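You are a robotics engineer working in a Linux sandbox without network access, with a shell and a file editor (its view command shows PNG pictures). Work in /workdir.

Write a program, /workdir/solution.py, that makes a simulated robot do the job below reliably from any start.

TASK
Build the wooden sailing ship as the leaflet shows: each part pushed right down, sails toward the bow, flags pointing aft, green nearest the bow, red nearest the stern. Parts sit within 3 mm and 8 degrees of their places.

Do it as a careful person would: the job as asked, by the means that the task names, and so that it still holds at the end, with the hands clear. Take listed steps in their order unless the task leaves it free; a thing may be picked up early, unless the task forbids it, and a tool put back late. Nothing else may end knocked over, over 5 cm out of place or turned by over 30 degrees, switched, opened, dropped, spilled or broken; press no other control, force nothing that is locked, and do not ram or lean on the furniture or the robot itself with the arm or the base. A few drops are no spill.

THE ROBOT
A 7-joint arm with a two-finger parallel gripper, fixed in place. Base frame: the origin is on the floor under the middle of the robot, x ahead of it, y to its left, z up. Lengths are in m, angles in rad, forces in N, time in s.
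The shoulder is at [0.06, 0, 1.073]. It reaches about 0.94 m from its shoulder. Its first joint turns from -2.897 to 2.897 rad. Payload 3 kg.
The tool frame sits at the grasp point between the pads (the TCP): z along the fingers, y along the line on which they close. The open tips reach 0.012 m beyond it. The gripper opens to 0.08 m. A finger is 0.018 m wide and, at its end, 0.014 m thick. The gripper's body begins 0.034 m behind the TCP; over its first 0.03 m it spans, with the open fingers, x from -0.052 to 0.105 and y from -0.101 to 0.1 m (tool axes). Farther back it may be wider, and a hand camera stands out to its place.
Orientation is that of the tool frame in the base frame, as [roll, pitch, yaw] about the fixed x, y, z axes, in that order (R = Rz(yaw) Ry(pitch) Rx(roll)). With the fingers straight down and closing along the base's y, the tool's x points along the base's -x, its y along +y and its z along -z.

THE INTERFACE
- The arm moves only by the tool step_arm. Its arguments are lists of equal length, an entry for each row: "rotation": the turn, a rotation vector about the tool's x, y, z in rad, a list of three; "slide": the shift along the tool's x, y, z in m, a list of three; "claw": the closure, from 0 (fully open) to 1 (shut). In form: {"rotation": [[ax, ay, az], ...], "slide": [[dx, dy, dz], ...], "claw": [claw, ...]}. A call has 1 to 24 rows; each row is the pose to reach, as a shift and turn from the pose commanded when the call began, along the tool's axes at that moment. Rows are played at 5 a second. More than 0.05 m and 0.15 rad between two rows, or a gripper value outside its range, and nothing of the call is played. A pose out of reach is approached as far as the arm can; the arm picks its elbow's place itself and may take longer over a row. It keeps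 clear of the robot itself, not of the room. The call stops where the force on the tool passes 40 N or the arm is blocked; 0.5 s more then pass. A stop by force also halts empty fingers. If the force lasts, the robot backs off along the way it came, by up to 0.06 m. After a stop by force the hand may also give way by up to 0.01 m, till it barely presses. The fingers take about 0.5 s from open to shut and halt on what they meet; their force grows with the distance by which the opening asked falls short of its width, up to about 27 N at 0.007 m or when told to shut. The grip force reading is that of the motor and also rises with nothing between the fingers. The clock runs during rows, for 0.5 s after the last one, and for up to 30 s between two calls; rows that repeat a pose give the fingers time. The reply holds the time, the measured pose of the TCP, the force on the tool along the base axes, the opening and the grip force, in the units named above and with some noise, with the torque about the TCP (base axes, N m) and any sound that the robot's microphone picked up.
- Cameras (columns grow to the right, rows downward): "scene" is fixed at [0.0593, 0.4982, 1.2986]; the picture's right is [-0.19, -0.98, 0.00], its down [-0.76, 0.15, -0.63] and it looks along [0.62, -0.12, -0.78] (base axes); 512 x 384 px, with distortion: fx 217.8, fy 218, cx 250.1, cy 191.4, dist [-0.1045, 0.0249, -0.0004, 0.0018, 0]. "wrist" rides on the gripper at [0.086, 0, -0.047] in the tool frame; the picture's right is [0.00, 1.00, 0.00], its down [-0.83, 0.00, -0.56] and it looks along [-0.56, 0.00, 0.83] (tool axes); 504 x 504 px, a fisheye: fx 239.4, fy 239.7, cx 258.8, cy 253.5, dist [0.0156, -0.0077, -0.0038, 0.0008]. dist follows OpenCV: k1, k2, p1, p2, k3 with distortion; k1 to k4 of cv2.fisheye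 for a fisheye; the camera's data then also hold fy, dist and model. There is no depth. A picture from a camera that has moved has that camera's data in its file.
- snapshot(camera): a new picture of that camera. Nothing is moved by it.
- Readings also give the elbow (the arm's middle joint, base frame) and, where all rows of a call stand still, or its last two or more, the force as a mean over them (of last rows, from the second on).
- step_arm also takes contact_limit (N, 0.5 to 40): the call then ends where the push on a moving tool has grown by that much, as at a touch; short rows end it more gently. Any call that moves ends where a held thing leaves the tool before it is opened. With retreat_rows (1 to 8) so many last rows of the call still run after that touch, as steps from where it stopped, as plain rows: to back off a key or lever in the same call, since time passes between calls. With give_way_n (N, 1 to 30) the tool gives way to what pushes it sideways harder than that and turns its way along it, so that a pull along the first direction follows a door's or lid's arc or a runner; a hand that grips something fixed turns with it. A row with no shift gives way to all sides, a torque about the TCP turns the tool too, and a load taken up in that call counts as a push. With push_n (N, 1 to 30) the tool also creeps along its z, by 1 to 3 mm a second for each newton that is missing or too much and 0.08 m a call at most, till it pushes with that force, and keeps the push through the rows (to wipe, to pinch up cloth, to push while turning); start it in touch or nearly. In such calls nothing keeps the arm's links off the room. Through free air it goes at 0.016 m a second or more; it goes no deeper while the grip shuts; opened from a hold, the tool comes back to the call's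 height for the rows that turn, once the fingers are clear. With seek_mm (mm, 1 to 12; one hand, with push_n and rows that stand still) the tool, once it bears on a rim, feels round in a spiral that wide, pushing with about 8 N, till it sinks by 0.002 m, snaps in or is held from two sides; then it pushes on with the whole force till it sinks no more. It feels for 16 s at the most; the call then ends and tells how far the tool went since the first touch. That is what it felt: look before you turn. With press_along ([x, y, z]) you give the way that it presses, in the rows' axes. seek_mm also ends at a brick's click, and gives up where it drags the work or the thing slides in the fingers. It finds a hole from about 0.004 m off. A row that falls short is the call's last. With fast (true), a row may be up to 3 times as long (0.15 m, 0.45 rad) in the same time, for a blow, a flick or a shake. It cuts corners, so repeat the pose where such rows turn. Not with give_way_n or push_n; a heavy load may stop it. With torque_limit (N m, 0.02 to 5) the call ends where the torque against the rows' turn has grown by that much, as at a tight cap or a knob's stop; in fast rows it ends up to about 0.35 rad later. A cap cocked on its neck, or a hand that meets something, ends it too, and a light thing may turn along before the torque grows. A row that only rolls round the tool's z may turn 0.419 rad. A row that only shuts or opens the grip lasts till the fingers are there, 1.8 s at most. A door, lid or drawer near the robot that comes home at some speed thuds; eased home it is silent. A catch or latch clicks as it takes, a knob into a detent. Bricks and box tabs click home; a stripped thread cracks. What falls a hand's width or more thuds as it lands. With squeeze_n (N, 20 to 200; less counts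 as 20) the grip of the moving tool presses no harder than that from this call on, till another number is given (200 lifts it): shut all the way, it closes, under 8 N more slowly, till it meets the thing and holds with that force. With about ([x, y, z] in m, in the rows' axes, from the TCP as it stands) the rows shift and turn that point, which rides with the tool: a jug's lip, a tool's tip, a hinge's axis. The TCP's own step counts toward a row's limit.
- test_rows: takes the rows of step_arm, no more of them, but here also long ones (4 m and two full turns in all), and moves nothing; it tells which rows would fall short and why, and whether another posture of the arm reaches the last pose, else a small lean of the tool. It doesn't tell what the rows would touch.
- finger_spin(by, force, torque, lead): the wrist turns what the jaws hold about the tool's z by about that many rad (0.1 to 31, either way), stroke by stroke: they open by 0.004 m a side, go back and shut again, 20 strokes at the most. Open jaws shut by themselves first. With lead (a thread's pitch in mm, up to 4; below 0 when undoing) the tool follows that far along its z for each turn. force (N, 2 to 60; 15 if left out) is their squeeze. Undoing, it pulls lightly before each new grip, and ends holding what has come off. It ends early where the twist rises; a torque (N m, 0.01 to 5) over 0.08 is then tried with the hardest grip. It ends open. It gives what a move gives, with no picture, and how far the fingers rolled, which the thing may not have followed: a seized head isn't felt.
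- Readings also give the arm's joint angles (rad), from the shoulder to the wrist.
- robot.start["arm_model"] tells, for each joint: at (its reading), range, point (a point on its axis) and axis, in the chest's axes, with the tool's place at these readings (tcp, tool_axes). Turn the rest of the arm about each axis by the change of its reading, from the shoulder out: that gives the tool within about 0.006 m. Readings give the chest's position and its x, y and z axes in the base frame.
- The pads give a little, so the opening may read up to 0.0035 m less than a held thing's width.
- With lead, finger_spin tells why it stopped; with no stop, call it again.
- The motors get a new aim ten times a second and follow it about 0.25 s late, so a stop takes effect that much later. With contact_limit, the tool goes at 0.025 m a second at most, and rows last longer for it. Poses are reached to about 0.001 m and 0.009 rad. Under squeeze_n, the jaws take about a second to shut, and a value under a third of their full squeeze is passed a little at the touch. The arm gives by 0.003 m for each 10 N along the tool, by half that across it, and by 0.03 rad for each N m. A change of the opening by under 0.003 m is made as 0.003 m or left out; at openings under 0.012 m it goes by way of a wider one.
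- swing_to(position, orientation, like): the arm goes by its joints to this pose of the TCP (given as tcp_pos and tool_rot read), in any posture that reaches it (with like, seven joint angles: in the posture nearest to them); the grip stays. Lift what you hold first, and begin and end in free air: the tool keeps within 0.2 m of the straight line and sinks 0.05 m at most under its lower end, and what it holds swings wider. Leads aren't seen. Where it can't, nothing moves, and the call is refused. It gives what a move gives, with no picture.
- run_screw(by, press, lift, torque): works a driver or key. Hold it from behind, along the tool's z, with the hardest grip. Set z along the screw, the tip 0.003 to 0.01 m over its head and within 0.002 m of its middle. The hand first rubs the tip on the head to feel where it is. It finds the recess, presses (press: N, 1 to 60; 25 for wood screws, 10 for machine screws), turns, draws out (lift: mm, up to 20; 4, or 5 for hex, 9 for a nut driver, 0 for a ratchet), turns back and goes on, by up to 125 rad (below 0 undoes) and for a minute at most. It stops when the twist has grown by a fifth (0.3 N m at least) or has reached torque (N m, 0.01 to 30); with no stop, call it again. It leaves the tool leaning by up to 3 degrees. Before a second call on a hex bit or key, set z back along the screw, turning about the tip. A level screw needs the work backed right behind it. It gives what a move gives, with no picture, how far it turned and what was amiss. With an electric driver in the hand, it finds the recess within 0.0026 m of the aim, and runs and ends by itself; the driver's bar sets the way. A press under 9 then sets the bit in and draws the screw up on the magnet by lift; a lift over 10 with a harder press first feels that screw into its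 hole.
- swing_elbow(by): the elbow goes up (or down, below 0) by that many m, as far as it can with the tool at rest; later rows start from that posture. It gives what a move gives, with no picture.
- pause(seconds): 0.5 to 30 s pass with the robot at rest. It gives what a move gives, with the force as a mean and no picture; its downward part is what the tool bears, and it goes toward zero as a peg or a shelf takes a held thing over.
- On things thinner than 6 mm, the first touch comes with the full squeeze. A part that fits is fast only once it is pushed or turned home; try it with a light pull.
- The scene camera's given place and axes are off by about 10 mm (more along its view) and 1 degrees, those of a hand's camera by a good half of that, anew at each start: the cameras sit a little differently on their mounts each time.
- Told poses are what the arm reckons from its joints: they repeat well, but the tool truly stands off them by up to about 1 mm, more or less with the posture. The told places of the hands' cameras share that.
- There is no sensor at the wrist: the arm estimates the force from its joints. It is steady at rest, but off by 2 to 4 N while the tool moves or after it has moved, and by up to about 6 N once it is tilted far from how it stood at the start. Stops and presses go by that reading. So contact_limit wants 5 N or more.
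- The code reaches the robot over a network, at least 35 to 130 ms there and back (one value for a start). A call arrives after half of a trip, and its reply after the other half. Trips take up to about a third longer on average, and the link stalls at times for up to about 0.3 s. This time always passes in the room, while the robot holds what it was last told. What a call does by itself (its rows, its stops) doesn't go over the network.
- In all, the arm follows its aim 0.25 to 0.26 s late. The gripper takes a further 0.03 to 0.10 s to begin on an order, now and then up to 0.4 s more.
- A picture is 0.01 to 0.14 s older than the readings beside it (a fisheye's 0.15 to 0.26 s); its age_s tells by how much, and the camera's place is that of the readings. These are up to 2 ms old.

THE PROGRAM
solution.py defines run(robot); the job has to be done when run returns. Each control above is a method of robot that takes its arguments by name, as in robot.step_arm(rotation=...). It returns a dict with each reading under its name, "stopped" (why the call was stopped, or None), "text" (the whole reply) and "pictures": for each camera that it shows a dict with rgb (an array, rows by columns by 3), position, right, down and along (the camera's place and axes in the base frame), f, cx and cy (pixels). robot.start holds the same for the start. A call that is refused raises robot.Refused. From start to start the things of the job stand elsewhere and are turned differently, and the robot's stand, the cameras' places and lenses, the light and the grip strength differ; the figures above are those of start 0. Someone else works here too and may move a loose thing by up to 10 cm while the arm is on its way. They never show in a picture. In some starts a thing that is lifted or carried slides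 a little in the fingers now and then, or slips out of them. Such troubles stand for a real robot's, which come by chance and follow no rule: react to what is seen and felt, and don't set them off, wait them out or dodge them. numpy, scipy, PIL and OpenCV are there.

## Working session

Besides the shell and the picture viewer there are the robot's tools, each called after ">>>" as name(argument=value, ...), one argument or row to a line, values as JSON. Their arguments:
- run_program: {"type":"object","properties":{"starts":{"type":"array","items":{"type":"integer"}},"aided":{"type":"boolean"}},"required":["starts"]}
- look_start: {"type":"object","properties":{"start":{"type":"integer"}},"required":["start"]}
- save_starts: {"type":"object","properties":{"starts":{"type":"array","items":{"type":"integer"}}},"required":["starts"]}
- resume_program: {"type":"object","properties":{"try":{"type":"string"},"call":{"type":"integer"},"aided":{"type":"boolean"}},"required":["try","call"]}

Start 0 reads:
time_s: 0.0
tcp_pos: [0.4011, 0.0268, 1.0843]
tool_rot: [-3.142, 0.0, 3.141]
force: [0.0, 0.0, 0.0]
moment: [0.0, 0.0, 0.0]
gripper_width: 0.0801
gripper_force: 0.1
joint angles: [0.089, -0.667, -0.01, 2.656, -0.007, 1.152, 0.084]
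elbow: [-0.0701, -0.0129, 1.372]
chest position: [-0.0, -0.0001, 1.0729]
chest axes: [[1.0, 0.0, 0.0], [0.0, 1.0, 0.0], [0.0, 0.0, 1.0]]
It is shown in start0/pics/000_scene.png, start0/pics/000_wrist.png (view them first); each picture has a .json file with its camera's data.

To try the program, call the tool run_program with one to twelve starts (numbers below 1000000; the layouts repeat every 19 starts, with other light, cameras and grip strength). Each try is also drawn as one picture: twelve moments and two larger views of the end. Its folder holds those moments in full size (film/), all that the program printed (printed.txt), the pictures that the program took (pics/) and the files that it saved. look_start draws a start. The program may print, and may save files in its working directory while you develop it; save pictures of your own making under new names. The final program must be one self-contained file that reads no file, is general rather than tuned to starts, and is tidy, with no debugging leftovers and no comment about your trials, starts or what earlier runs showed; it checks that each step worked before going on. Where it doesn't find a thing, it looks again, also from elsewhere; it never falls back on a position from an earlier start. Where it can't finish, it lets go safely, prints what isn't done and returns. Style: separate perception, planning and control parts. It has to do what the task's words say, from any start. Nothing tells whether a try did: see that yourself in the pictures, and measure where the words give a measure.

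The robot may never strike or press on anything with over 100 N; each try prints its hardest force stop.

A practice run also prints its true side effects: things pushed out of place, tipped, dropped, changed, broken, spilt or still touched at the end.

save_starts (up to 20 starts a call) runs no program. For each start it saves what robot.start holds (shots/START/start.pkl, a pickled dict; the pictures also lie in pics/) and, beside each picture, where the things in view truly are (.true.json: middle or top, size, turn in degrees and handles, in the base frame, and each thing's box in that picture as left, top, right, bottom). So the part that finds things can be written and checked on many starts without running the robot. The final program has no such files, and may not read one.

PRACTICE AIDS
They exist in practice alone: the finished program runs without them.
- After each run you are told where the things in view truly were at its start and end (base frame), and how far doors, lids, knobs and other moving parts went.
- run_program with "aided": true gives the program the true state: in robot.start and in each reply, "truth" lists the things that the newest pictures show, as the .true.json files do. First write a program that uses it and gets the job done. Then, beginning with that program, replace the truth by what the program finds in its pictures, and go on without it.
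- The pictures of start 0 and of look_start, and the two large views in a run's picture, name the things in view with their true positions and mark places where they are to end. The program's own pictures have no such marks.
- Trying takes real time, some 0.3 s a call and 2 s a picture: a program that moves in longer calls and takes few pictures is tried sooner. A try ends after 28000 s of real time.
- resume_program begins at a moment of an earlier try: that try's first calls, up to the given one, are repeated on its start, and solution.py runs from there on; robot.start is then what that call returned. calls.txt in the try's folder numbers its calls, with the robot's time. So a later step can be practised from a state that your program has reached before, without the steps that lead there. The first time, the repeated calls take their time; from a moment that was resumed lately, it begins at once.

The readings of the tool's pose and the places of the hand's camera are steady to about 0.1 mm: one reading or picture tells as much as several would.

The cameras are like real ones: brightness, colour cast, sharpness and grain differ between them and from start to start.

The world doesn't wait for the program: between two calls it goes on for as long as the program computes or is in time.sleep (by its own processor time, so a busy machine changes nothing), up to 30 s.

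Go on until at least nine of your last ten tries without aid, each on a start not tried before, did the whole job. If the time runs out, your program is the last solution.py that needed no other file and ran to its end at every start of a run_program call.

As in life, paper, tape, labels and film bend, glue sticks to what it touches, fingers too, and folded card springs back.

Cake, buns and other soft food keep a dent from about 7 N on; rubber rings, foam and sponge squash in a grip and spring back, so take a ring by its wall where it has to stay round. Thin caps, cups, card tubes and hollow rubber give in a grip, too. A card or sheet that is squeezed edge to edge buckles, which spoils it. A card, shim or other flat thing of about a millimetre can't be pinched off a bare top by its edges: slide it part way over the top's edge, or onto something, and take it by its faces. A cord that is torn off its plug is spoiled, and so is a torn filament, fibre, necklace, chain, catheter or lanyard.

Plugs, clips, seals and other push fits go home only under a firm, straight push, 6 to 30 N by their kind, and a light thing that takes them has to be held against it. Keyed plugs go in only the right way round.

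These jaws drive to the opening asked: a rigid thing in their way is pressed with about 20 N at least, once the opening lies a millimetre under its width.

```bash
cd /workdir; ls -laR . | head -50; cat start0/pics/*.json; nproc; free -g; python3 -c "import cv2, numpy, scipy; print(cv2.__version__, numpy.__version__, scipy.__version__)"; pip list 2>/dev/null
```

```text
.:
total 16
drwxr-xr-x  4 agent agent 4096 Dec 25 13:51 .
drwxr-xr-x 22 root  root  4096 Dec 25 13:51 ..
drwxr-xr-x  2 agent agent 4096 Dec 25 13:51 pics
drwxr-xr-x  3 agent agent 4096 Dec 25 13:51 start0

./pics:
total 8
drwxr-xr-x 2 agent agent 4096 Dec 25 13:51 .
drwxr-xr-x 4 agent agent 4096 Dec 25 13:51 ..

./start0:
total 12
drwxr-xr-x 3 agent agent 4096 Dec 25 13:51 .
drwxr-xr-x 4 agent agent 4096 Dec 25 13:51 ..
drwxr-xr-x 2 agent agent 4096 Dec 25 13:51 pics

./start0/pics:
total 700
drwxr-xr-x 2 agent agent   4096 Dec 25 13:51 .
drwxr-xr-x 3 agent agent   4096 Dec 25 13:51 ..
-rw-r--r-- 1 agent agent    278 Jan  1  1970 000_scene.json
-rw-r--r-- 1 agent agent 339100 Jan  1  1970 000_scene.png
-rw-r--r-- 1 agent agent    272 Jan  1  1970 000_wrist.json
-rw-r--r-- 1 agent agent 358840 Jan  1  1970 000_wrist.png
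{"position": [0.0593, 0.4982, 1.2986], "right": [-0.1881, -0.9822, 0.0], "down": [-0.7638, 0.1463, -0.6286], "along": [0.6174, -0.1182, -0.7777], "f": 217.8, "cx": 250.1, "cy": 191.4, "fy": 218.0, "dist": [-0.1045, 0.0249, -0.0004, 0.0018, 0], "model": "radial", "age_s": 0.021}{"position": [0.3154, 0.0266, 1.1316], "right": [-0.0002, 1.0, -0.0005], "down": [0.8275, 0.0004, 0.5615], "along": [0.5615, -0.0003, -0.8275], "f": 239.4, "cx": 258.8, "cy": 253.5, "fy": 239.7, "dist": [0.0156, -0.0077, -0.0038, 0.0008], "model": "fisheye", "age_s": 0.2}2
               total        used        free      shared  buff/cache   available
Mem:               3           0           3           0           0           3
Swap:              0           0           0
4.12.0 2.3.5 1.16.1
```

View /workdir/start0/pics/000_scene.png

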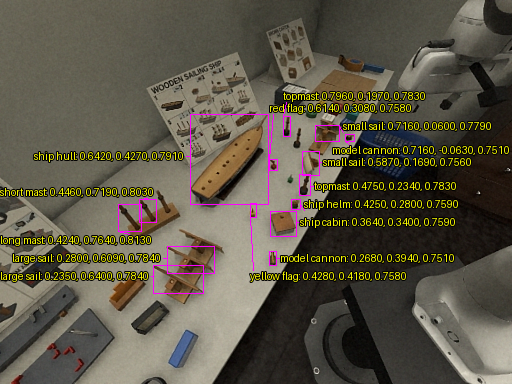

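View /workdir/start0/pics/000_wrist.png

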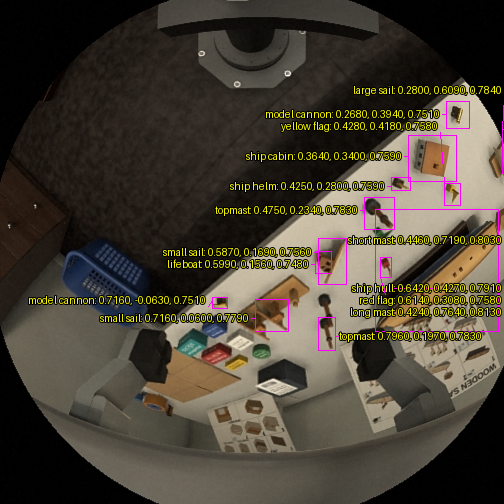

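>>> save_starts(
  starts=[0,1,2,3,4,5,6,7,8,9,10,11,12,13,14,15,16,17,18],
)

```text
shots/0: start.pkl, pics/000_scene.true.json, pics/000_wrist.true.json
shots/1: start.pkl, pics/000_scene.true.json, pics/000_wrist.true.json
shots/2: start.pkl, pics/000_scene.true.json, pics/000_wrist.true.json
shots/3: start.pkl, pics/000_scene.true.json, pics/000_wrist.true.json
shots/4: start.pkl, pics/000_scene.true.json, pics/000_wrist.true.json
shots/5: start.pkl, pics/000_scene.true.json, pics/000_wrist.true.json
shots/6: start.pkl, pics/000_scene.true.json, pics/000_wrist.true.json
shots/7: start.pkl, pics/000_scene.true.json, pics/000_wrist.true.json
shots/8: start.pkl, pics/000_scene.true.json, pics/000_wrist.true.json
shots/9: start.pkl, pics/000_scene.true.json, pics/000_wrist.true.json
shots/10: start.pkl, pics/000_scene.true.json, pics/000_wrist.true.json
shots/11: start.pkl, pics/000_scene.true.json, pics/000_wrist.true.json
shots/12: start.pkl, pics/000_scene.true.json, pics/000_wrist.true.json
shots/13: start.pkl, pics/000_scene.true.json, pics/000_wrist.true.json
shots/14: start.pkl, pics/000_scene.true.json, pics/000_wrist.true.json
shots/15: start.pkl, pics/000_scene.true.json, pics/000_wrist.true.json
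shots/16: start.pkl, pics/000_scene.true.json, pics/000_wrist.true.json
shots/17: start.pkl, pics/000_scene.true.json, pics/000_wrist.true.json
shots/18: start.pkl, pics/000_scene.true.json, pics/000_wrist.true.json
```

```bash
cd /workdir; ls -R shots/0; cat shots/0/pics/000_scene.true.json | python3 -m json.tool --compact | head -c 9000; echo; python3 -c "
import pickle
d=pickle.load(open('shots/0/start.pkl','rb'))
for k,v in d.items():
    if k!='pictures': print(k,v)
print({k:{a:(b if a!='rgb' else b.shape) for a,b in v.items()} for k,v in d['pictures'].items()})
"
```

```text
shots/0:
pics
start.pkl

shots/0/pics:
000_scene.json
000_scene.png
000_scene.true.json
000_wrist.json
000_wrist.png
000_wrist.true.json
{"time_s":0.0,"things":[{"name":"ship hull","centre":[0.642,0.427,0.791],"size":[0.443,0.094,0.101],"yaw":-41.0,"tilt":0,"foot_top_z":[0.74,0.841],"box":[190,114,268,204]},{"name":"ship cabin","centre":[0.364,0.34,0.759],"size":[0.06,0.058,0.038],"yaw":2.0,"tilt":0,"foot_top_z":[0.74,0.778],"box":[270,211,296,236]},{"name":"ship helm","centre":[0.425,0.28,0.759],"size":[0.016,0.024,0.038],"yaw":-10.0,"tilt":0,"foot_top_z":[0.74,0.777],"box":[291,199,300,209]},{"name":"lifeboat","centre":[0.599,0.156,0.748],"size":[0.058,0.022,0.017],"yaw":35.0,"tilt":0,"foot_top_z":[0.74,0.757]},{"name":"model cannon","centre":[0.268,0.394,0.751],"size":[0.016,0.032,0.022],"yaw":77.0,"tilt":0,"foot_top_z":[0.74,0.762],"box":[269,251,276,265]},{"name":"model cannon","centre":[0.716,-0.063,0.751],"size":[0.016,0.032,0.022],"yaw":5.0,"tilt":0,"foot_top_z":[0.74,0.762],"box":[345,134,354,141]},{"name":"short mast","centre":[0.446,0.719,0.803],"size":[0.016,0.016,0.112],"yaw":-63.0,"tilt":0,"foot_top_z":[0.747,0.859],"box":[139,199,156,222]},{"name":"large sail","centre":[0.235,0.64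,0.784],"size":[0.041,0.128,0.053],"yaw":-35.0,"tilt":0,"foot_top_z":[0.758,0.811],"box":[153,265,203,293]},{"name":"topmast","centre":[0.475,0.234,0.783],"size":[0.028,0.028,0.087],"yaw":-21.0,"tilt":0,"foot_top_z":[0.74,0.827],"box":[299,174,310,195]},{"name":"small sail","centre":[0.587,0.169,0.756],"size":[0.041,0.096,0.043],"yaw":80.0,"tilt":20,"foot_top_z":[0.729,0.783],"box":[302,151,319,175]},{"name":"red flag","centre":[0.614,0.308,0.758],"size":[0.034,0.015,0.036],"yaw":-151.0,"tilt":0,"foot_top_z":[0.74,0.776],"box":[269,159,277,170]},{"name":"long mast","centre":[0.424,0.764,0.813],"size":[0.016,0.016,0.132],"yaw":-63.0,"tilt":0,"foot_top_z":[0.747,0.879],"box":[118,204,141,231]},{"name":"large sail","centre":[0.28,0.609,0.784],"size":[0.041,0.128,0.053],"yaw":-35.0,"tilt":0,"foot_top_z":[0.758,0.811],"box":[167,246,214,273]},{"name":"topmast","centre":[0.796,0.197,0.783],"size":[0.028,0.028,0.087],"yaw":24.0,"tilt":0,"foot_top_z":[0.74,0.827],"box":[283,116,290,136]},{"name":"small sail","centre":[0.716,0.06,0.779],"size":[0.041,0.096,0.043],"yaw":-45.0,"tilt":0,"foot_top_z":[0.758,0.801],"box":[315,125,339,141]},{"name":"yellow flag","centre":[0.428,0.418,0.758],"size":[0.034,0.015,0.036],"yaw":174.0,"tilt":0,"foot_top_z":[0.74,0.776],"box":[250,203,256,217]}]}

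stopped None
text time_s: 0.0
tcp_pos: [0.4011, 0.0268, 1.0843]
tool_rot: [-3.142, 0.0, 3.141]
force: [0.0, 0.0, 0.0]
moment: [0.0, 0.0, 0.0]
gripper_width: 0.0801
gripper_force: 0.1
joint angles: [0.089, -0.667, -0.01, 2.656, -0.007, 1.152, 0.084]
elbow: [-0.0701, -0.0129, 1.372]
chest position: [-0.0, -0.0001, 1.0729]
chest axes: [[1.0, 0.0, 0.0], [0.0, 1.0, 0.0], [0.0, 0.0, 1.0]]
time_s 0.0
tcp_pos [0.4011, 0.0268, 1.0843]
tool_rot [-3.142, 0.0, 3.141]
force [0.0, 0.0, 0.0]
moment [0.0, 0.0, 0.0]
gripper_width 0.0801
gripper_force 0.1
joint angles [0.089, -0.667, -0.01, 2.656, -0.007, 1.152, 0.084]
elbow [-0.0701, -0.0129, 1.372]
chest position [-0.0, -0.0001, 1.0729]
chest axes [[1.0, 0.0, 0.0], [0.0, 1.0, 0.0], [0.0, 0.0, 1.0]]
arm_model {'at': [0.08954, -0.66619, -0.0103, 2.65657, -0.00646, 1.15122, 0.08395], 'range': [[-2.86234, 2.86234], [-1.72788, 1.72788], [-2.86234, 2.86234], [0.10472, 3.03687], [-2.86234, 2.86234], [-0.57596, 3.12414], [-3.64774, 2.07694]], 'point': [[0.06, 0.0, 0.0], [0.06, 0.0, 0.0], [-0.1345, -0.0175, 0.2484], [-0.0698, -0.0125, 0.2994], [0.3132, 0.0193, 0.2183], [0.3132, 0.0193, 0.2183], [0.4008, 0.0267, 0.1113]], 'axis': [[0.0, 0.0, 1.0], [-0.0894, 0.996, 0.0], [-0.6155, -0.0553, 0.7862], [-0.0813, 0.9967, 0.0064], [0.91, 0.0769, -0.4074], [-0.0839, 0.9965, 0.0005], [0.0, 0.0005, -1.0]], 'slides': [False, False, False, False, False, False, False], 'tcp': [0.4009, 0.0268, 0.0113], 'tool_axes': [[-1.0, -0.0001, 0.0], [-0.0001, 1.0, 0.0005], [0.0, 0.0005, -1.0]]}
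{'scene': {'position': array([0.0593, 0.4982, 1.2986]), 'right': array([-0.1881, -0.9822,  0.    ]), 'down': array([-0.7638,  0.1463, -0.6286]), 'along': array([ 0.6174, -0.1182, -0.7777]), 'f': 217.8, 'cx': 250.1, 'cy': 191.4, 'fy': 218.0, 'dist': array([-0.1045,  0.0249, -0.0004,  0.0018,  0.    ]), 'model': 'radial', 'age_s': 0.021, 'rgb': (384, 512, 3)}, 'wrist': {'position': array([0.3154, 0.0266, 1.1316]), 'right': array([-2.e-04,  1.e+00, -5.e-04]), 'down': array([8.275e-01, 4.000e-04, 5.615e-01]), 'along': array([ 5.615e-01, -3.000e-04, -8.275e-01]), 'f': 239.4, 'cx': 258.8, 'cy': 253.5, 'fy': 239.7, 'dist': array([ 0.0156, -0.0077, -0.0038,  0.0008]), 'model': 'fisheye', 'age_s': 0.2, 'rgb': (504, 504, 3)}}
```

```bash
cd /workdir; mkdir -p tmp; python3 -c "
import json,glob
for s in range(19):
    seen={}
    for c in ['scene','wrist']:
        d=json.load(open(f'shots/{s}/pics/000_{c}.true.json'))
        for t in d['things']:
            seen[(t['name'],tuple(t['centre']))]=t
    print('---',s,[k for k in d if k not in ('things','time_s')])
    if s<5:
      for k,t in sorted(seen.items()):
        print(t['name'],t['centre'],t['size'],t['yaw'],t['tilt'],t['foot_top_z'],{a:b for a,b in t.items() if a not in ('name','centre','size','yaw','tilt','foot_top_z','box')})
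    else:
      print([ (t['name'],t['tilt']) if t['tilt'] else t['name'] for k,t in sorted(seen.items()) if t['tilt'] or 'flag' in t['name'] or 'mast' in t['name']], [ (t['centre'],t['size'],t['yaw']) for t in seen.values() if t['name']=='ship hull'])
"
python3 -c "
import cv2,numpy as np
ims=[cv2.imread(f'shots/{s}/pics/000_scene.png') for s in range(19)]
ims.append(ims[0]*0)
for k in range(0,20,6):
    a=(ims[k:k+6]+[ims[0]*0]*6)[:6]
    cv2.imwrite(f'tmp/m{k}.png',np.vstack([np.hstack(a[:3]),np.hstack(a[3:])]))
"
```

```text
--- 0 []
large sail [0.235, 0.64, 0.784] [0.041, 0.128, 0.053] -35.0 0 [0.758, 0.811] {}
large sail [0.28, 0.609, 0.784] [0.041, 0.128, 0.053] -35.0 0 [0.758, 0.811] {}
lifeboat [0.599, 0.156, 0.748] [0.058, 0.022, 0.017] 35.0 0 [0.74, 0.757] {}
long mast [0.424, 0.764, 0.813] [0.016, 0.016, 0.132] -63.0 0 [0.747, 0.879] {}
model cannon [0.268, 0.394, 0.751] [0.016, 0.032, 0.022] 77.0 0 [0.74, 0.762] {}
model cannon [0.716, -0.063, 0.751] [0.016, 0.032, 0.022] 5.0 0 [0.74, 0.762] {}
red flag [0.614, 0.308, 0.758] [0.034, 0.015, 0.036] -151.0 0 [0.74, 0.776] {}
ship cabin [0.364, 0.34, 0.759] [0.06, 0.058, 0.038] 2.0 0 [0.74, 0.778] {}
ship helm [0.425, 0.28, 0.759] [0.016, 0.024, 0.038] -10.0 0 [0.74, 0.777] {}
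ship hull [0.642, 0.427, 0.791] [0.443, 0.094, 0.101] -41.0 0 [0.74, 0.841] {}
short mast [0.446, 0.719, 0.803] [0.016, 0.016, 0.112] -63.0 0 [0.747, 0.859] {}
small sail [0.587, 0.169, 0.756] [0.041, 0.096, 0.043] 80.0 20 [0.729, 0.783] {}
small sail [0.716, 0.06, 0.779] [0.041, 0.096, 0.043] -45.0 0 [0.758, 0.801] {}
topmast [0.475, 0.234, 0.783] [0.028, 0.028, 0.087] -21.0 0 [0.74, 0.827] {}
topmast [0.796, 0.197, 0.783] [0.028, 0.028, 0.087] 24.0 0 [0.74, 0.827] {}
yellow flag [0.428, 0.418, 0.758] [0.034, 0.015, 0.036] 174.0 0 [0.74, 0.776] {}
--- 1 []
large sail [-0.011, 0.645, 0.784] [0.041, 0.128, 0.053] -43.0 0 [0.758, 0.811] {}
large sail [-0.008, 0.708, 0.772] [0.041, 0.128, 0.053] -91.0 163 [0.731, 0.812] {}
lifeboat [0.446, 0.303, 0.748] [0.058, 0.022, 0.017] -44.0 0 [0.74, 0.757] {}
long mast [0.063, 0.854, 0.813] [0.016, 0.016, 0.132] -44.0 0 [0.747, 0.879] {}
model cannon [0.199, 0.419, 0.751] [0.016, 0.032, 0.022] -173.0 0 [0.74, 0.762] {}
model cannon [0.242, 0.325, 0.751] [0.016, 0.032, 0.022] 34.0 0 [0.74, 0.762] {}
red flag [0.378, 0.358, 0.758] [0.034, 0.015, 0.036] 28.0 0 [0.74, 0.776] {}
ship cabin [0.155, 0.529, 0.759] [0.06, 0.058, 0.038] -160.0 0 [0.74, 0.778] {}
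ship helm [-0.086, 0.754, 0.759] [0.016, 0.024, 0.038] -3.0 0 [0.74, 0.777] {}
ship hull [0.352, 0.564, 0.791] [0.443, 0.094, 0.101] -38.0 0 [0.74, 0.841] {}
short mast [0.099, 0.82, 0.803] [0.016, 0.016, 0.112] -44.0 0 [0.747, 0.859] {}
small sail [0.298, 0.239, 0.748] [0.041, 0.096, 0.043] -165.0 43 [0.718, 0.778] {}
small sail [0.453, 0.207, 0.779] [0.041, 0.096, 0.043] -42.0 0 [0.758, 0.801] {}
topmast [0.344, 0.412, 0.783] [0.028, 0.028, 0.087] -94.0 0 [0.74, 0.827] {}
topmast [0.649, 0.345, 0.783] [0.028, 0.028, 0.087] -65.0 0 [0.74, 0.827] {}
yellow flag [0.288, 0.356, 0.758] [0.034, 0.015, 0.036] 148.0 0 [0.74, 0.776] {}
--- 2 []
large sail [0.069, 0.694, 0.784] [0.041, 0.128, 0.053] -55.0 0 [0.758, 0.811] {}
large sail [0.1, 0.649, 0.784] [0.041, 0.128, 0.053] -55.0 0 [0.758, 0.811] {}
lifeboat [0.37, 0.381, 0.748] [0.058, 0.022, 0.017] 141.0 0 [0.74, 0.757] {}
long mast [0.207, 0.813, 0.813] [0.016, 0.016, 0.132] -68.0 0 [0.747, 0.879] {}
model cannon [0.337, 0.305, 0.751] [0.016, 0.032, 0.022] -113.0 0 [0.74, 0.762] {}
model cannon [0.451, 0.261, 0.751] [0.016, 0.032, 0.022] -170.0 0 [0.74, 0.762] {}
red flag [0.409, 0.304, 0.758] [0.034, 0.015, 0.036] -11.0 0 [0.74, 0.776] {}
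ship cabin [0.19, 0.432, 0.759] [0.06, 0.058, 0.038] 163.0 0 [0.74, 0.778] {}
ship helm [0.514, 0.605, 0.759] [0.016, 0.024, 0.038] 90.0 0 [0.74, 0.777] {}
ship hull [0.427, 0.492, 0.791] [0.443, 0.094, 0.101] -45.0 0 [0.74, 0.841] {}
short mast [0.226, 0.766, 0.803] [0.016, 0.016, 0.112] -68.0 0 [0.747, 0.859] {}
small sail [0.358, 0.196, 0.761] [0.041, 0.096, 0.043] 110.0 180 [0.74, 0.783] {}
small sail [0.517, 0.147, 0.779] [0.041, 0.096, 0.043] -34.0 0 [0.758, 0.801] {}
topmast [0.659, 0.459, 0.783] [0.028, 0.028, 0.087] 115.0 0 [0.74, 0.827] {}
topmast [0.702, 0.29, 0.783] [0.028, 0.028, 0.087] 83.0 0 [0.74, 0.827] {}
yellow flag [0.208, 0.566, 0.758] [0.034, 0.015, 0.036] -90.0 0 [0.74, 0.776] {}
--- 3 []
large sail [0.447, 0.524, 0.757] [0.041, 0.128, 0.053] -94.0 44 [0.718, 0.797] {}
large sail [0.468, 0.604, 0.747] [0.041, 0.128, 0.053] 83.0 51 [0.715, 0.78] {}
lifeboat [0.569, 0.372, 0.748] [0.058, 0.022, 0.017] 81.0 0 [0.74, 0.757] {}
long mast [0.629, 0.542, 0.813] [0.016, 0.016, 0.132] -90.0 0 [0.747, 0.879] {}
model cannon [0.401, 0.316, 0.751] [0.016, 0.032, 0.022] -24.0 0 [0.74, 0.762] {}
model cannon [0.541, 0.16, 0.751] [0.016, 0.032, 0.022] 44.0 0 [0.74, 0.762] {}
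red flag [0.463, 0.123, 0.758] [0.034, 0.015, 0.036] 145.0 0 [0.74, 0.776] {}
ship cabin [0.465, 0.342, 0.759] [0.06, 0.058, 0.038] 171.0 0 [0.74, 0.778] {}
ship helm [0.438, 0.036, 0.759] [0.016, 0.024, 0.038] -22.0 0 [0.74, 0.777] {}
ship hull [0.649, 0.155, 0.791] [0.443, 0.094, 0.101] -90.0 0 [0.74, 0.841] {}
short mast [0.629, 0.492, 0.803] [0.016, 0.016, 0.112] -90.0 0 [0.747, 0.859] {}
small sail [0.448, -0.064, 0.748] [0.041, 0.096, 0.043] 115.0 43 [0.718, 0.778] {}
small sail [0.509, -0.14, 0.779] [0.041, 0.096, 0.043] -93.0 0 [0.758, 0.801] {}
topmast [0.562, 0.227, 0.783] [0.028, 0.028, 0.087] -132.0 0 [0.74, 0.827] {}
topmast [0.707, -0.185, 0.783] [0.028, 0.028, 0.087] 172.0 0 [0.74, 0.827] {}
yellow flag [0.515, 0.095, 0.758] [0.034, 0.015, 0.036] 144.0 0 [0.74, 0.776] {}
--- 4 []
large sail [-0.025, 0.707, 0.784] [0.041, 0.128, 0.053] -29.0 0 [0.758, 0.811] {}
large sail [0.023, 0.679, 0.784] [0.041, 0.128, 0.053] -29.0 0 [0.758, 0.811] {}
lifeboat [0.415, 0.322, 0.748] [0.058, 0.022, 0.017] 108.0 0 [0.74, 0.757] {}
long mast [0.125, 0.804, 0.813] [0.016, 0.016, 0.132] -57.0 0 [0.747, 0.879] {}
model cannon [0.237, 0.407, 0.751] [0.016, 0.032, 0.022] 127.0 0 [0.74, 0.762] {}
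model cannon [0.301, 0.448, 0.751] [0.016, 0.032, 0.022] 124.0 0 [0.74, 0.762] {}
red flag [0.28, 0.343, 0.758] [0.034, 0.015, 0.036] -144.0 0 [0.74, 0.776] {}
ship cabin [0.107, 0.547, 0.759] [0.06, 0.058, 0.038] 112.0 0 [0.74, 0.778] {}
ship helm [0.013, 0.544, 0.759] [0.016, 0.024, 0.038] 58.0 0 [0.74, 0.777] {}
ship hull [0.408, 0.494, 0.791] [0.443, 0.094, 0.101] -38.0 0 [0.74, 0.841] {}
short mast [0.152, 0.762, 0.803] [0.016, 0.016, 0.112] -57.0 0 [0.747, 0.859] {}
small sail [0.366, 0.239, 0.748] [0.041, 0.096, 0.043] 38.0 43 [0.718, 0.778] {}
small sail [0.51, 0.174, 0.779] [0.041, 0.096, 0.043] -44.0 0 [0.758, 0.801] {}
topmast [0.348, 0.371, 0.783] [0.028, 0.028, 0.087] -27.0 0 [0.74, 0.827] {}
topmast [0.542, 0.52, 0.783] [0.028, 0.028, 0.087] 25.0 0 [0.74, 0.827] {}
yellow flag [0.176, 0.435, 0.758] [0.034, 0.015, 0.036] -123.0 0 [0.74, 0.776] {}
--- 5 []
['long mast', 'red flag', 'short mast', ('small sail', 43), 'topmast', 'topmast', 'yellow flag'] [([0.38, 0.467, 0.791], [0.443, 0.094, 0.101], -45.0)]
--- 6 []
['long mast', 'red flag', 'short mast', 'topmast', 'topmast', 'yellow flag'] [([0.675, 0.172, 0.791], [0.443, 0.094, 0.101], -89.0)]
--- 7 []
['long mast', 'red flag', 'short mast', ('small sail', 27), 'topmast', 'topmast', 'yellow flag'] [([0.534, 0.456, 0.791], [0.443, 0.094, 0.101], -45.0)]
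--- 8 []
['long mast', 'red flag', 'short mast', 'short mast', ('small sail', 43), 'topmast', 'topmast', 'yellow flag'] [([0.401, 0.473, 0.791], [0.443, 0.094, 0.101], -44.0)]
--- 9 []
[('large sail', 90), 'long mast', 'red flag', 'short mast', ('small sail', 43), ('small sail', 43), 'topmast', 'topmast', 'yellow flag'] [([0.467, 0.549, 0.791], [0.443, 0.094, 0.101], 146.0)]
--- 10 []
[('large sail', 7), ('large sail', 56), 'long mast', 'red flag', 'short mast', ('small sail', 43), ('small sail', 43), 'topmast', 'topmast', 'yellow flag'] [([0.498, 0.492, 0.791], [0.443, 0.094, 0.101], -45.0)]
--- 11 []
['long mast', 'red flag', 'short mast', ('small sail', 43), 'topmast', 'topmast', 'yellow flag'] [([0.547, 0.452, 0.791], [0.443, 0.094, 0.101], 134.0)]
--- 12 []
[('large sail', 180), 'long mast', 'red flag', 'short mast', ('small sail', 43), 'topmast', 'topmast', 'yellow flag'] [([0.52, 0.542, 0.791], [0.443, 0.094, 0.101], -51.0)]
--- 13 []
['long mast', 'red flag', 'short mast', ('small sail', 43), 'topmast', 'topmast', 'yellow flag'] [([0.515, 0.455, 0.791], [0.443, 0.094, 0.101], 134.0)]
--- 14 []
[('large sail', 51), 'long mast', 'red flag', 'short mast', ('small sail', 27), 'topmast', 'topmast', 'yellow flag'] [([0.534, 0.527, 0.791], [0.443, 0.094, 0.101], -45.0)]
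--- 15 []
[('large sail', 180), 'long mast', 'red flag', 'short mast', ('small sail', 180), 'topmast', 'topmast', 'yellow flag'] [([0.453, 0.409, 0.791], [0.443, 0.094, 0.101], -45.0)]
--- 16 []
['long mast', 'red flag', 'short mast', ('small sail', 90), 'topmast', 'topmast', 'yellow flag'] [([0.628, 0.434, 0.791], [0.443, 0.094, 0.101], -37.0)]
--- 17 []
[('large sail', 51), 'long mast', 'red flag', 'short mast', ('small sail', 180), ('small sail', 43), 'topmast', 'topmast', 'yellow flag'] [([0.504, 0.514, 0.791], [0.443, 0.094, 0.101], -44.0)]
--- 18 []
[('large sail', 37), 'long mast', 'red flag', 'short mast', ('small sail', 43), 'topmast', 'topmast', 'yellow flag'] [([0.459, 0.535, 0.791], [0.443, 0.094, 0.101], -50.0)]
```

View /workdir/tmp/m0.png

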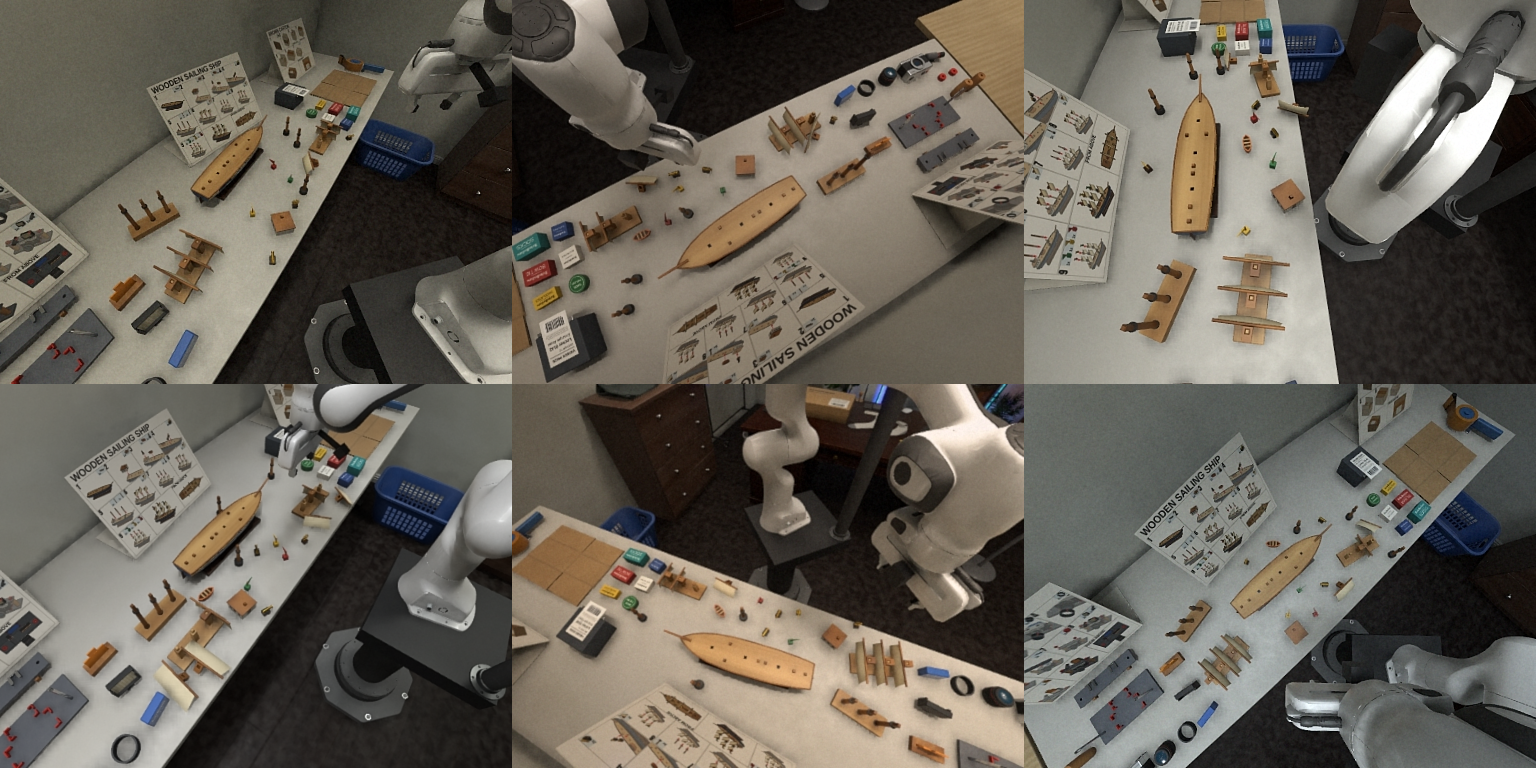

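View /workdir/tmp/m6.png

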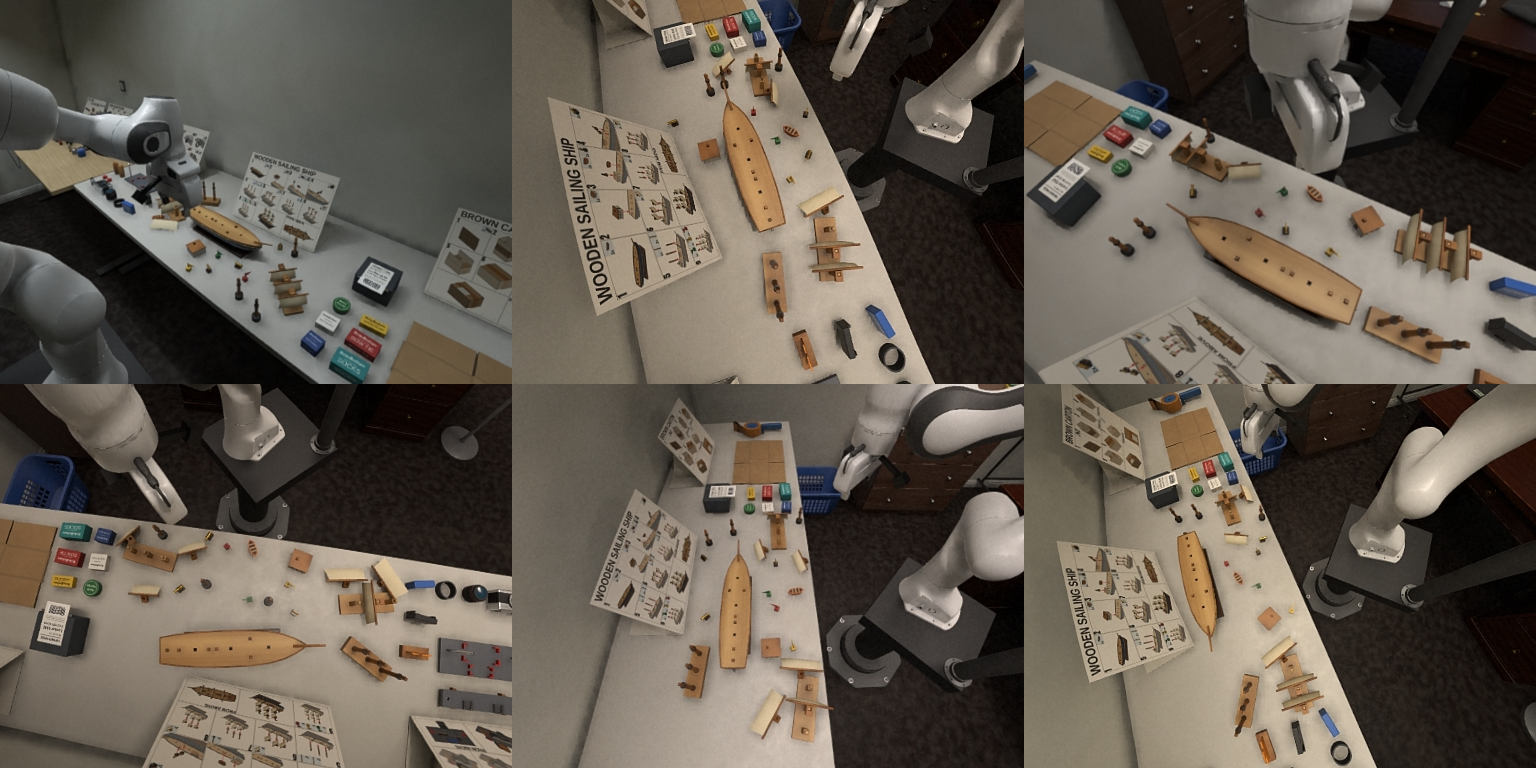

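View /workdir/tmp/m12.png

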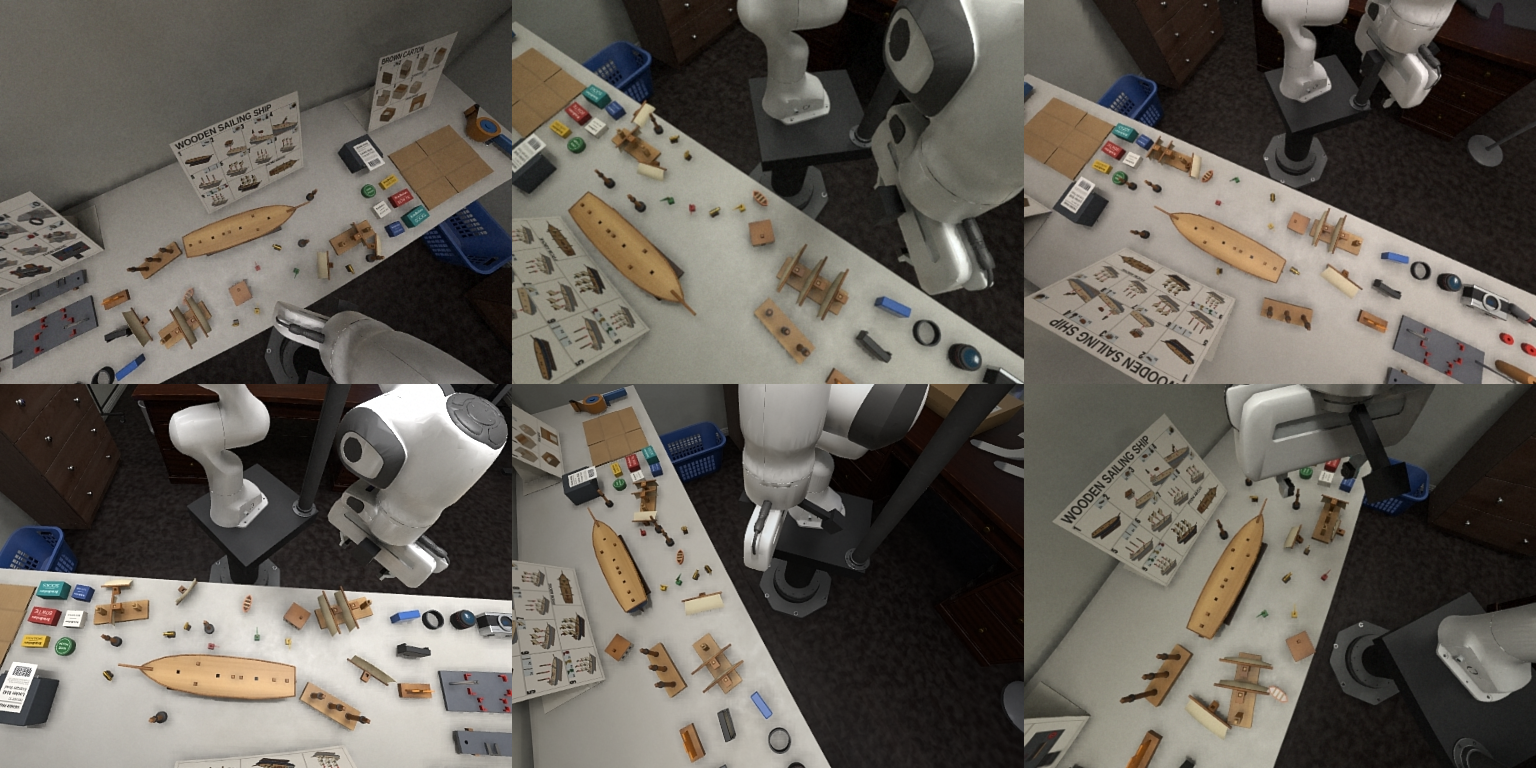

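>>> look_start(
  start=6,
)

```text
time_s: 0.0
tcp_pos: [0.4032, 0.0776, 1.0708]
tool_rot: [3.142, 0.0, -3.141]
force: [0.0, 0.0, 0.0]
moment: [0.0, 0.0, 0.0]
gripper_width: 0.08
gripper_force: 0.0
joint angles: [0.222, -0.618, 0.002, 2.66, 0.002, 1.101, 0.222]
elbow: [-0.0529, -0.025, 1.3781]
chest position: [0.0001, 0.0001, 1.0728]
chest axes: [[1.0, 0.0, 0.0], [0.0, 1.0, 0.0], [0.0, 0.0, 1.0]]
pictures: runs/002_start6/pics/000_scene.png, runs/002_start6/pics/000_wrist.png
```

```bash
cd /workdir; ls runs runs/*
mkdir -p dev; cat > dev/base.py <<'E'
import numpy as np, cv2, pickle, json
from scipy.spatial.transform import Rotation as Rot

def rpy(r): return Rot.from_euler('xyz', r).as_matrix()
def to_rpy(R): return Rot.from_matrix(R).as_euler('xyz')
def Rz(a): return Rot.from_rotvec([0,0,a]).as_matrix()
def Ry(a): return Rot.from_rotvec([0,a,0]).as_matrix()
def Rx(a): return Rot.from_rotvec([a,0,0]).as_matrix()
DOWN=np.diag([-1.,1,-1])
CAM_P=np.array([0.086,0,-0.047]); CAM_R=np.array([[0,1,0],[-0.8275,0,-0.5615],[-0.5615,0,0.8275]]).T
def unit(v): v=np.asarray(v,float); return v/np.linalg.norm(v)
class Arm:
    def __init__(s,robot):
        s.r=robot; s.last=robot.start; s.claw=1-robot.start['gripper_width']/0.08; s.claw=float(np.clip(s.claw,0,1)); s.n=0
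    @property
    def p(s): return np.array(s.last['tcp_pos'])
    @property
    def R(s): return rpy(s.last['tool_rot'])
    def move(s,p,R=None,claw=None,step=0.04,ang=0.12,hold=0,**kw):
        R=s.R if R is None else R
        if claw is not None: s.claw=claw
        while True:
            p0,R0=s.p,s.R
            d=R0.T@(np.array(p)-p0); w=Rot.from_matrix(R0.T@R).as_rotvec()
            n=max(1,int(np.ceil(max(np.linalg.norm(d)/step,np.linalg.norm(w)/ang))))
            ks=list(range(1,min(n,24)+1)); 
            if n+hold<=24: ks+= [n]*hold
            s.last=s.r.step_arm(rotation=[(w*k/n).tolist() for k in ks],slide=[(d*k/n).tolist() for k in ks],claw=[s.claw]*len(ks),**kw)
            if s.last['stopped']: print('STOP',s.last['stopped']); return s.last
            if n<=24: return s.last
    def look(s,cam_pos,target,yaw):
        """camera at cam_pos, optical axis through target; yaw = heading of picture-down"""
        a=unit(np.array(target)-cam_pos); h=np.array([np.cos(yaw),np.sin(yaw),0])
        r=unit(np.cross(h+np.array([0,0,.3]),a)); d=np.cross(a,r)
        R=np.array([r,d,a]).T@CAM_R.T
        return np.array(cam_pos)-R@CAM_P,R
    def snap(s,cam='wrist'):
        o=s.r.snapshot(camera=cam); s.n+=1
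        return o['pictures'][cam]
E
cat > dev/e1.py <<'E'
def run(robot):
    a=Arm(robot)
    print(robot.start.get('truth'))
    for cp,t,yaw in [((0.62,0.17,1.08),(0.9,0.17,0.86),0),((0.72,0.17,1.02),(0.92,0.17,0.86),0),((0.62,0.17,1.05),(0.675,0.17,0.8),0)]:
        p,R=a.look(np.array(cp),t,yaw)
        print(p,to_rpy(R))
        o=a.move(p,R,hold=1); print(o['text']); print(o.keys(), o['pictures'].keys())
        print({k:v for k,v in a.snap().items() if k!='rgb'})
E
cat dev/base.py dev/e1.py > solution.py
```

```text
runs:
002_start6

runs/002_start6:
pics
```

>>> run_program(
  starts=[6],
  aided=true,
)

```text
start 6: the program ran to its end; ended at 7 s after 6 calls; force stops 0; side effects: none; picture: runs/003_start6/film.png
truly, at the start (base frame, m): ship hull middle [0.675, 0.172, 0.791], turned -89.0 degrees; ship cabin middle [0.551, 0.216, 0.759], turned 78.0 degrees; ship helm middle [0.511, 0.099, 0.759], turned 174.0 degrees; lifeboat middle [0.577, 0.519, 0.748], turned -37.0 degrees; model cannon middle [0.597, 0.034, 0.751], turned 5.0 degrees; model cannon middle [0.778, -0.014, 0.751], turned -59.0 degrees; short mast middle [0.815, 0.472, 0.803], turned -59.0 degrees; large sail middle [0.672, 0.565, 0.784], turned -107.0 degrees; topmast middle [0.498, -0.06, 0.783], turned -96.0 degrees; small sail middle [0.647, -0.117, 0.779], turned -128.0 degrees; red flag middle [0.575, -0.026, 0.758], turned 166.0 degrees; long mast middle [0.79, 0.515, 0.813], turned -59.0 degrees; large sail middle [0.656, 0.512, 0.784], turned -107.0 degrees; topmast middle [0.782, -0.079, 0.783], turned 155.0 degrees; small sail middle [0.613, -0.161, 0.779], turned -128.0 degrees; yellow flag middle [0.471, 0.147, 0.758], turned 113.0 degrees
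truly, at the end (base frame, m): ship hull middle [0.675, 0.172, 0.791], turned -89.0 degrees; ship cabin middle [0.551, 0.216, 0.759], turned 78.0 degrees; ship helm middle [0.511, 0.099, 0.759], turned 174.0 degrees; lifeboat middle [0.577, 0.519, 0.748], turned -37.0 degrees; model cannon middle [0.597, 0.034, 0.751], turned 5.0 degrees; model cannon middle [0.778, -0.014, 0.751], turned -59.0 degrees; short mast middle [0.815, 0.472, 0.803], turned -59.0 degrees; large sail middle [0.672, 0.565, 0.784], turned -107.0 degrees; topmast middle [0.498, -0.06, 0.783], turned -96.0 degrees; small sail middle [0.647, -0.117, 0.779], turned -128.0 degrees; red flag middle [0.575, -0.026, 0.758], turned 166.0 degrees; long mast middle [0.79, 0.515, 0.813], turned -59.0 degrees; large sail middle [0.656, 0.512, 0.784], turned -107.0 degrees; topmast middle [0.782, -0.079, 0.783], turned 155.0 degrees; small sail middle [0.613, -0.161, 0.779], turned -128.0 degrees; yellow flag middle [0.471, 0.147, 0.758], turned 113.0 degrees
ruth', 'pictures']) dict_keys([])
{'position': array([0.6195, 0.17  , 1.0807]), 'right': array([0.005 , 1.    , 0.0011]), 'down': array([ 0.6155, -0.004 ,  0.7881]), 'along': array([ 0.788 , -0.0032, -0.6155]), 'f': 239.4, 'cx': 258.8, 'cy': 253.5, 'fy': 239.7, 'dist': array([ 0.0156, -0.0077, -0.0038,  0.0008]), 'model': 'fisheye', 'age_s': 0.204}
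[0.81604772 0.17       1.00050116] [3.14159265 0.29987102 3.14159265]
time_s: 4.2
tcp_pos: [0.8167, 0.1704, 0.9999]
tool_rot: [-3.14, 0.297, -3.136]
force: [1.3, 1.4, -1.1]
moment: [-0.2, 0.26, -0.17]
gripper_width: 0.08
gripper_force: 0.1
joint angles: [0.199, 0.635, 0.044, 1.417, -0.129, 0.803, 0.3]
elbow: [0.3079, 0.0541, 1.278]
joints allow a turn about the tool's z of: [2.094, -4.189]
chest position: [0.0001, 0.0001, 1.0728]
chest axes: [[1.0, 0.0, 0.0], [0.0, 1.0, 0.0], [0.0, 0.0, 1.0]]
dict_keys(['stopped', 'text', 'time_s', 'tcp_pos', 'tool_rot', 'force', 'moment', 'gripper_width', 'gripper_force', 'joint angles', 'elbow', "joints allow a turn about the tool's z of", 'chest position', 'chest axes', 'truth', 'pictures']) dict_keys([])
{'position': array([0.7201, 0.1698, 1.0204]), 'right': array([-0.0045,  1.    , -0.0026]), 'down': array([0.6253, 0.0048, 0.7804]), 'along': array([ 0.7804,  0.0018, -0.6253]), 'f': 239.4, 'cx': 258.8, 'cy': 253.5, 'fy': 239.7, 'dist': array([ 0.0156, -0.0077, -0.0038,  0.0008]), 'model': 'fisheye', 'age_s': 0.199}
[0.68246074 0.17       0.974475  ] [ 3.14159265 -0.37963406  3.14159265]
time_s: 6.4
tcp_pos: [0.6823, 0.17, 0.9752]
tool_rot: [-3.14, -0.377, 3.14]
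force: [0.3, 0.5, 1.3]
moment: [-0.17, 0.12, -0.14]
gripper_width: 0.08
gripper_force: 0.1
joint angles: [0.157, 0.63, 0.112, 1.363, 0.028, 1.517, 0.255]
elbow: [0.3081, 0.049, 1.2799]
joints allow a turn about the tool's z of: [1.92, -4.189]
chest position: [0.0001, 0.0001, 1.0728]
chest axes: [[1.0, 0.0, 0.0], [0.0, 1.0, 0.0], [0.0, 0.0, 1.0]]
dict_keys(['stopped', 'text', 'time_s', 'tcp_pos', 'tool_rot', 'force', 'moment', 'gripper_width', 'gripper_force', 'joint angles', 'elbow', "joints allow a turn about the tool's z of", 'chest position', 'chest axes', 'truth', 'pictures']) dict_keys([])
{'position': array([0.6196, 0.1701, 1.0509]), 'right': array([ 0.0012,  1.    , -0.0027]), 'down': array([ 9.757e-01, -6.000e-04,  2.193e-01]), 'along': array([ 0.2193, -0.0028, -0.9757]), 'f': 239.4, 'cx': 258.8, 'cy': 253.5, 'fy': 239.7, 'dist': array([ 0.0156, -0.0077, -0.0038,  0.0008]), 'model': 'fisheye', 'age_s': 0.195}
```

```bash
cd /workdir; ls -R runs/003_start6; head -c 1500 runs/003_start6/printed.txt; python3 -c "
import cv2,glob
f=sorted(glob.glob('runs/003_start6/pics/*wrist.png'));print(f)
im=cv2.imread(f[-2]); im=cv2.rotate(im,cv2.ROTATE_180); cv2.imwrite('tmp/a.png',cv2.resize(im,None,fx=3,fy=3,interpolation=cv2.INTER_CUBIC))"
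```

```text
runs/003_start6:
calls.txt
film
film.png
pics
printed.txt
solution.py

runs/003_start6/film:
00_0s.png
01_0s.png
02_0s.png
03_6s.png
04_6s.png
05_6s.png
06_6s.png
07_6s.png
08_6s.png
09_7s.png
10_7s.png
11_7s.png

runs/003_start6/pics:
000_scene.json
000_scene.png
000_wrist.json
000_wrist.png
002_wrist.json
002_wrist.png
004_wrist.json
004_wrist.png
007_wrist.json
007_wrist.png
[{'name': 'ship hull', 'centre': [0.675, 0.172, 0.791], 'size': [0.443, 0.094, 0.101], 'yaw': -89.0, 'tilt': 0, 'foot_top_z': [0.74, 0.841]}, {'name': 'ship cabin', 'centre': [0.551, 0.216, 0.759], 'size': [0.06, 0.058, 0.038], 'yaw': 78.0, 'tilt': 0, 'foot_top_z': [0.74, 0.778]}, {'name': 'ship helm', 'centre': [0.511, 0.099, 0.759], 'size': [0.016, 0.024, 0.038], 'yaw': 174.0, 'tilt': 0, 'foot_top_z': [0.74, 0.777]}, {'name': 'lifeboat', 'centre': [0.577, 0.519, 0.748], 'size': [0.058, 0.022, 0.017], 'yaw': -37.0, 'tilt': 0, 'foot_top_z': [0.74, 0.757]}, {'name': 'model cannon', 'centre': [0.597, 0.034, 0.751], 'size': [0.016, 0.032, 0.022], 'yaw': 5.0, 'tilt': 0, 'foot_top_z': [0.74, 0.762]}, {'name': 'model cannon', 'centre': [0.778, -0.014, 0.751], 'size': [0.016, 0.032, 0.022], 'yaw': -59.0, 'tilt': 0, 'foot_top_z': [0.74, 0.762]}, {'name': 'short mast', 'centre': [0.815, 0.472, 0.803], 'size': [0.016, 0.016, 0.112], 'yaw': -59.0, 'tilt': 0, 'foot_top_z': [0.747, 0.859]}, {'name': 'large sail', 'centre': [0.672, 0.565, 0.784], 'size': [0.041, 0.128, 0.053], 'yaw': -107.0, 'tilt': 0, 'foot_top_z': [0.758, 0.811]}, {'name': 'topmast', 'centre': [0.498, -0.06, 0.783], 'size': [0.028, 0.028, 0.087], 'yaw': -96.0, 'tilt': 0, 'foot_top_z': [0.74, 0.827]}, {'name': 'small sail', 'centre': [0.647, -0.117, 0.779], 'size': [0.041, 0.096, 0.043], 'yaw': -128.0, 'tilt': 0, 'foot_top_z': [0.758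, 0.801]}, {'name': 'red flag', 'centre': [0.575, -0.026, 0.758], 'size': [0.034, 0.015, 0['runs/003_start6/pics/000_wrist.png', 'runs/003_start6/pics/002_wrist.png', 'runs/003_start6/pics/004_wrist.png', 'runs/003_start6/pics/007_wrist.png']
```

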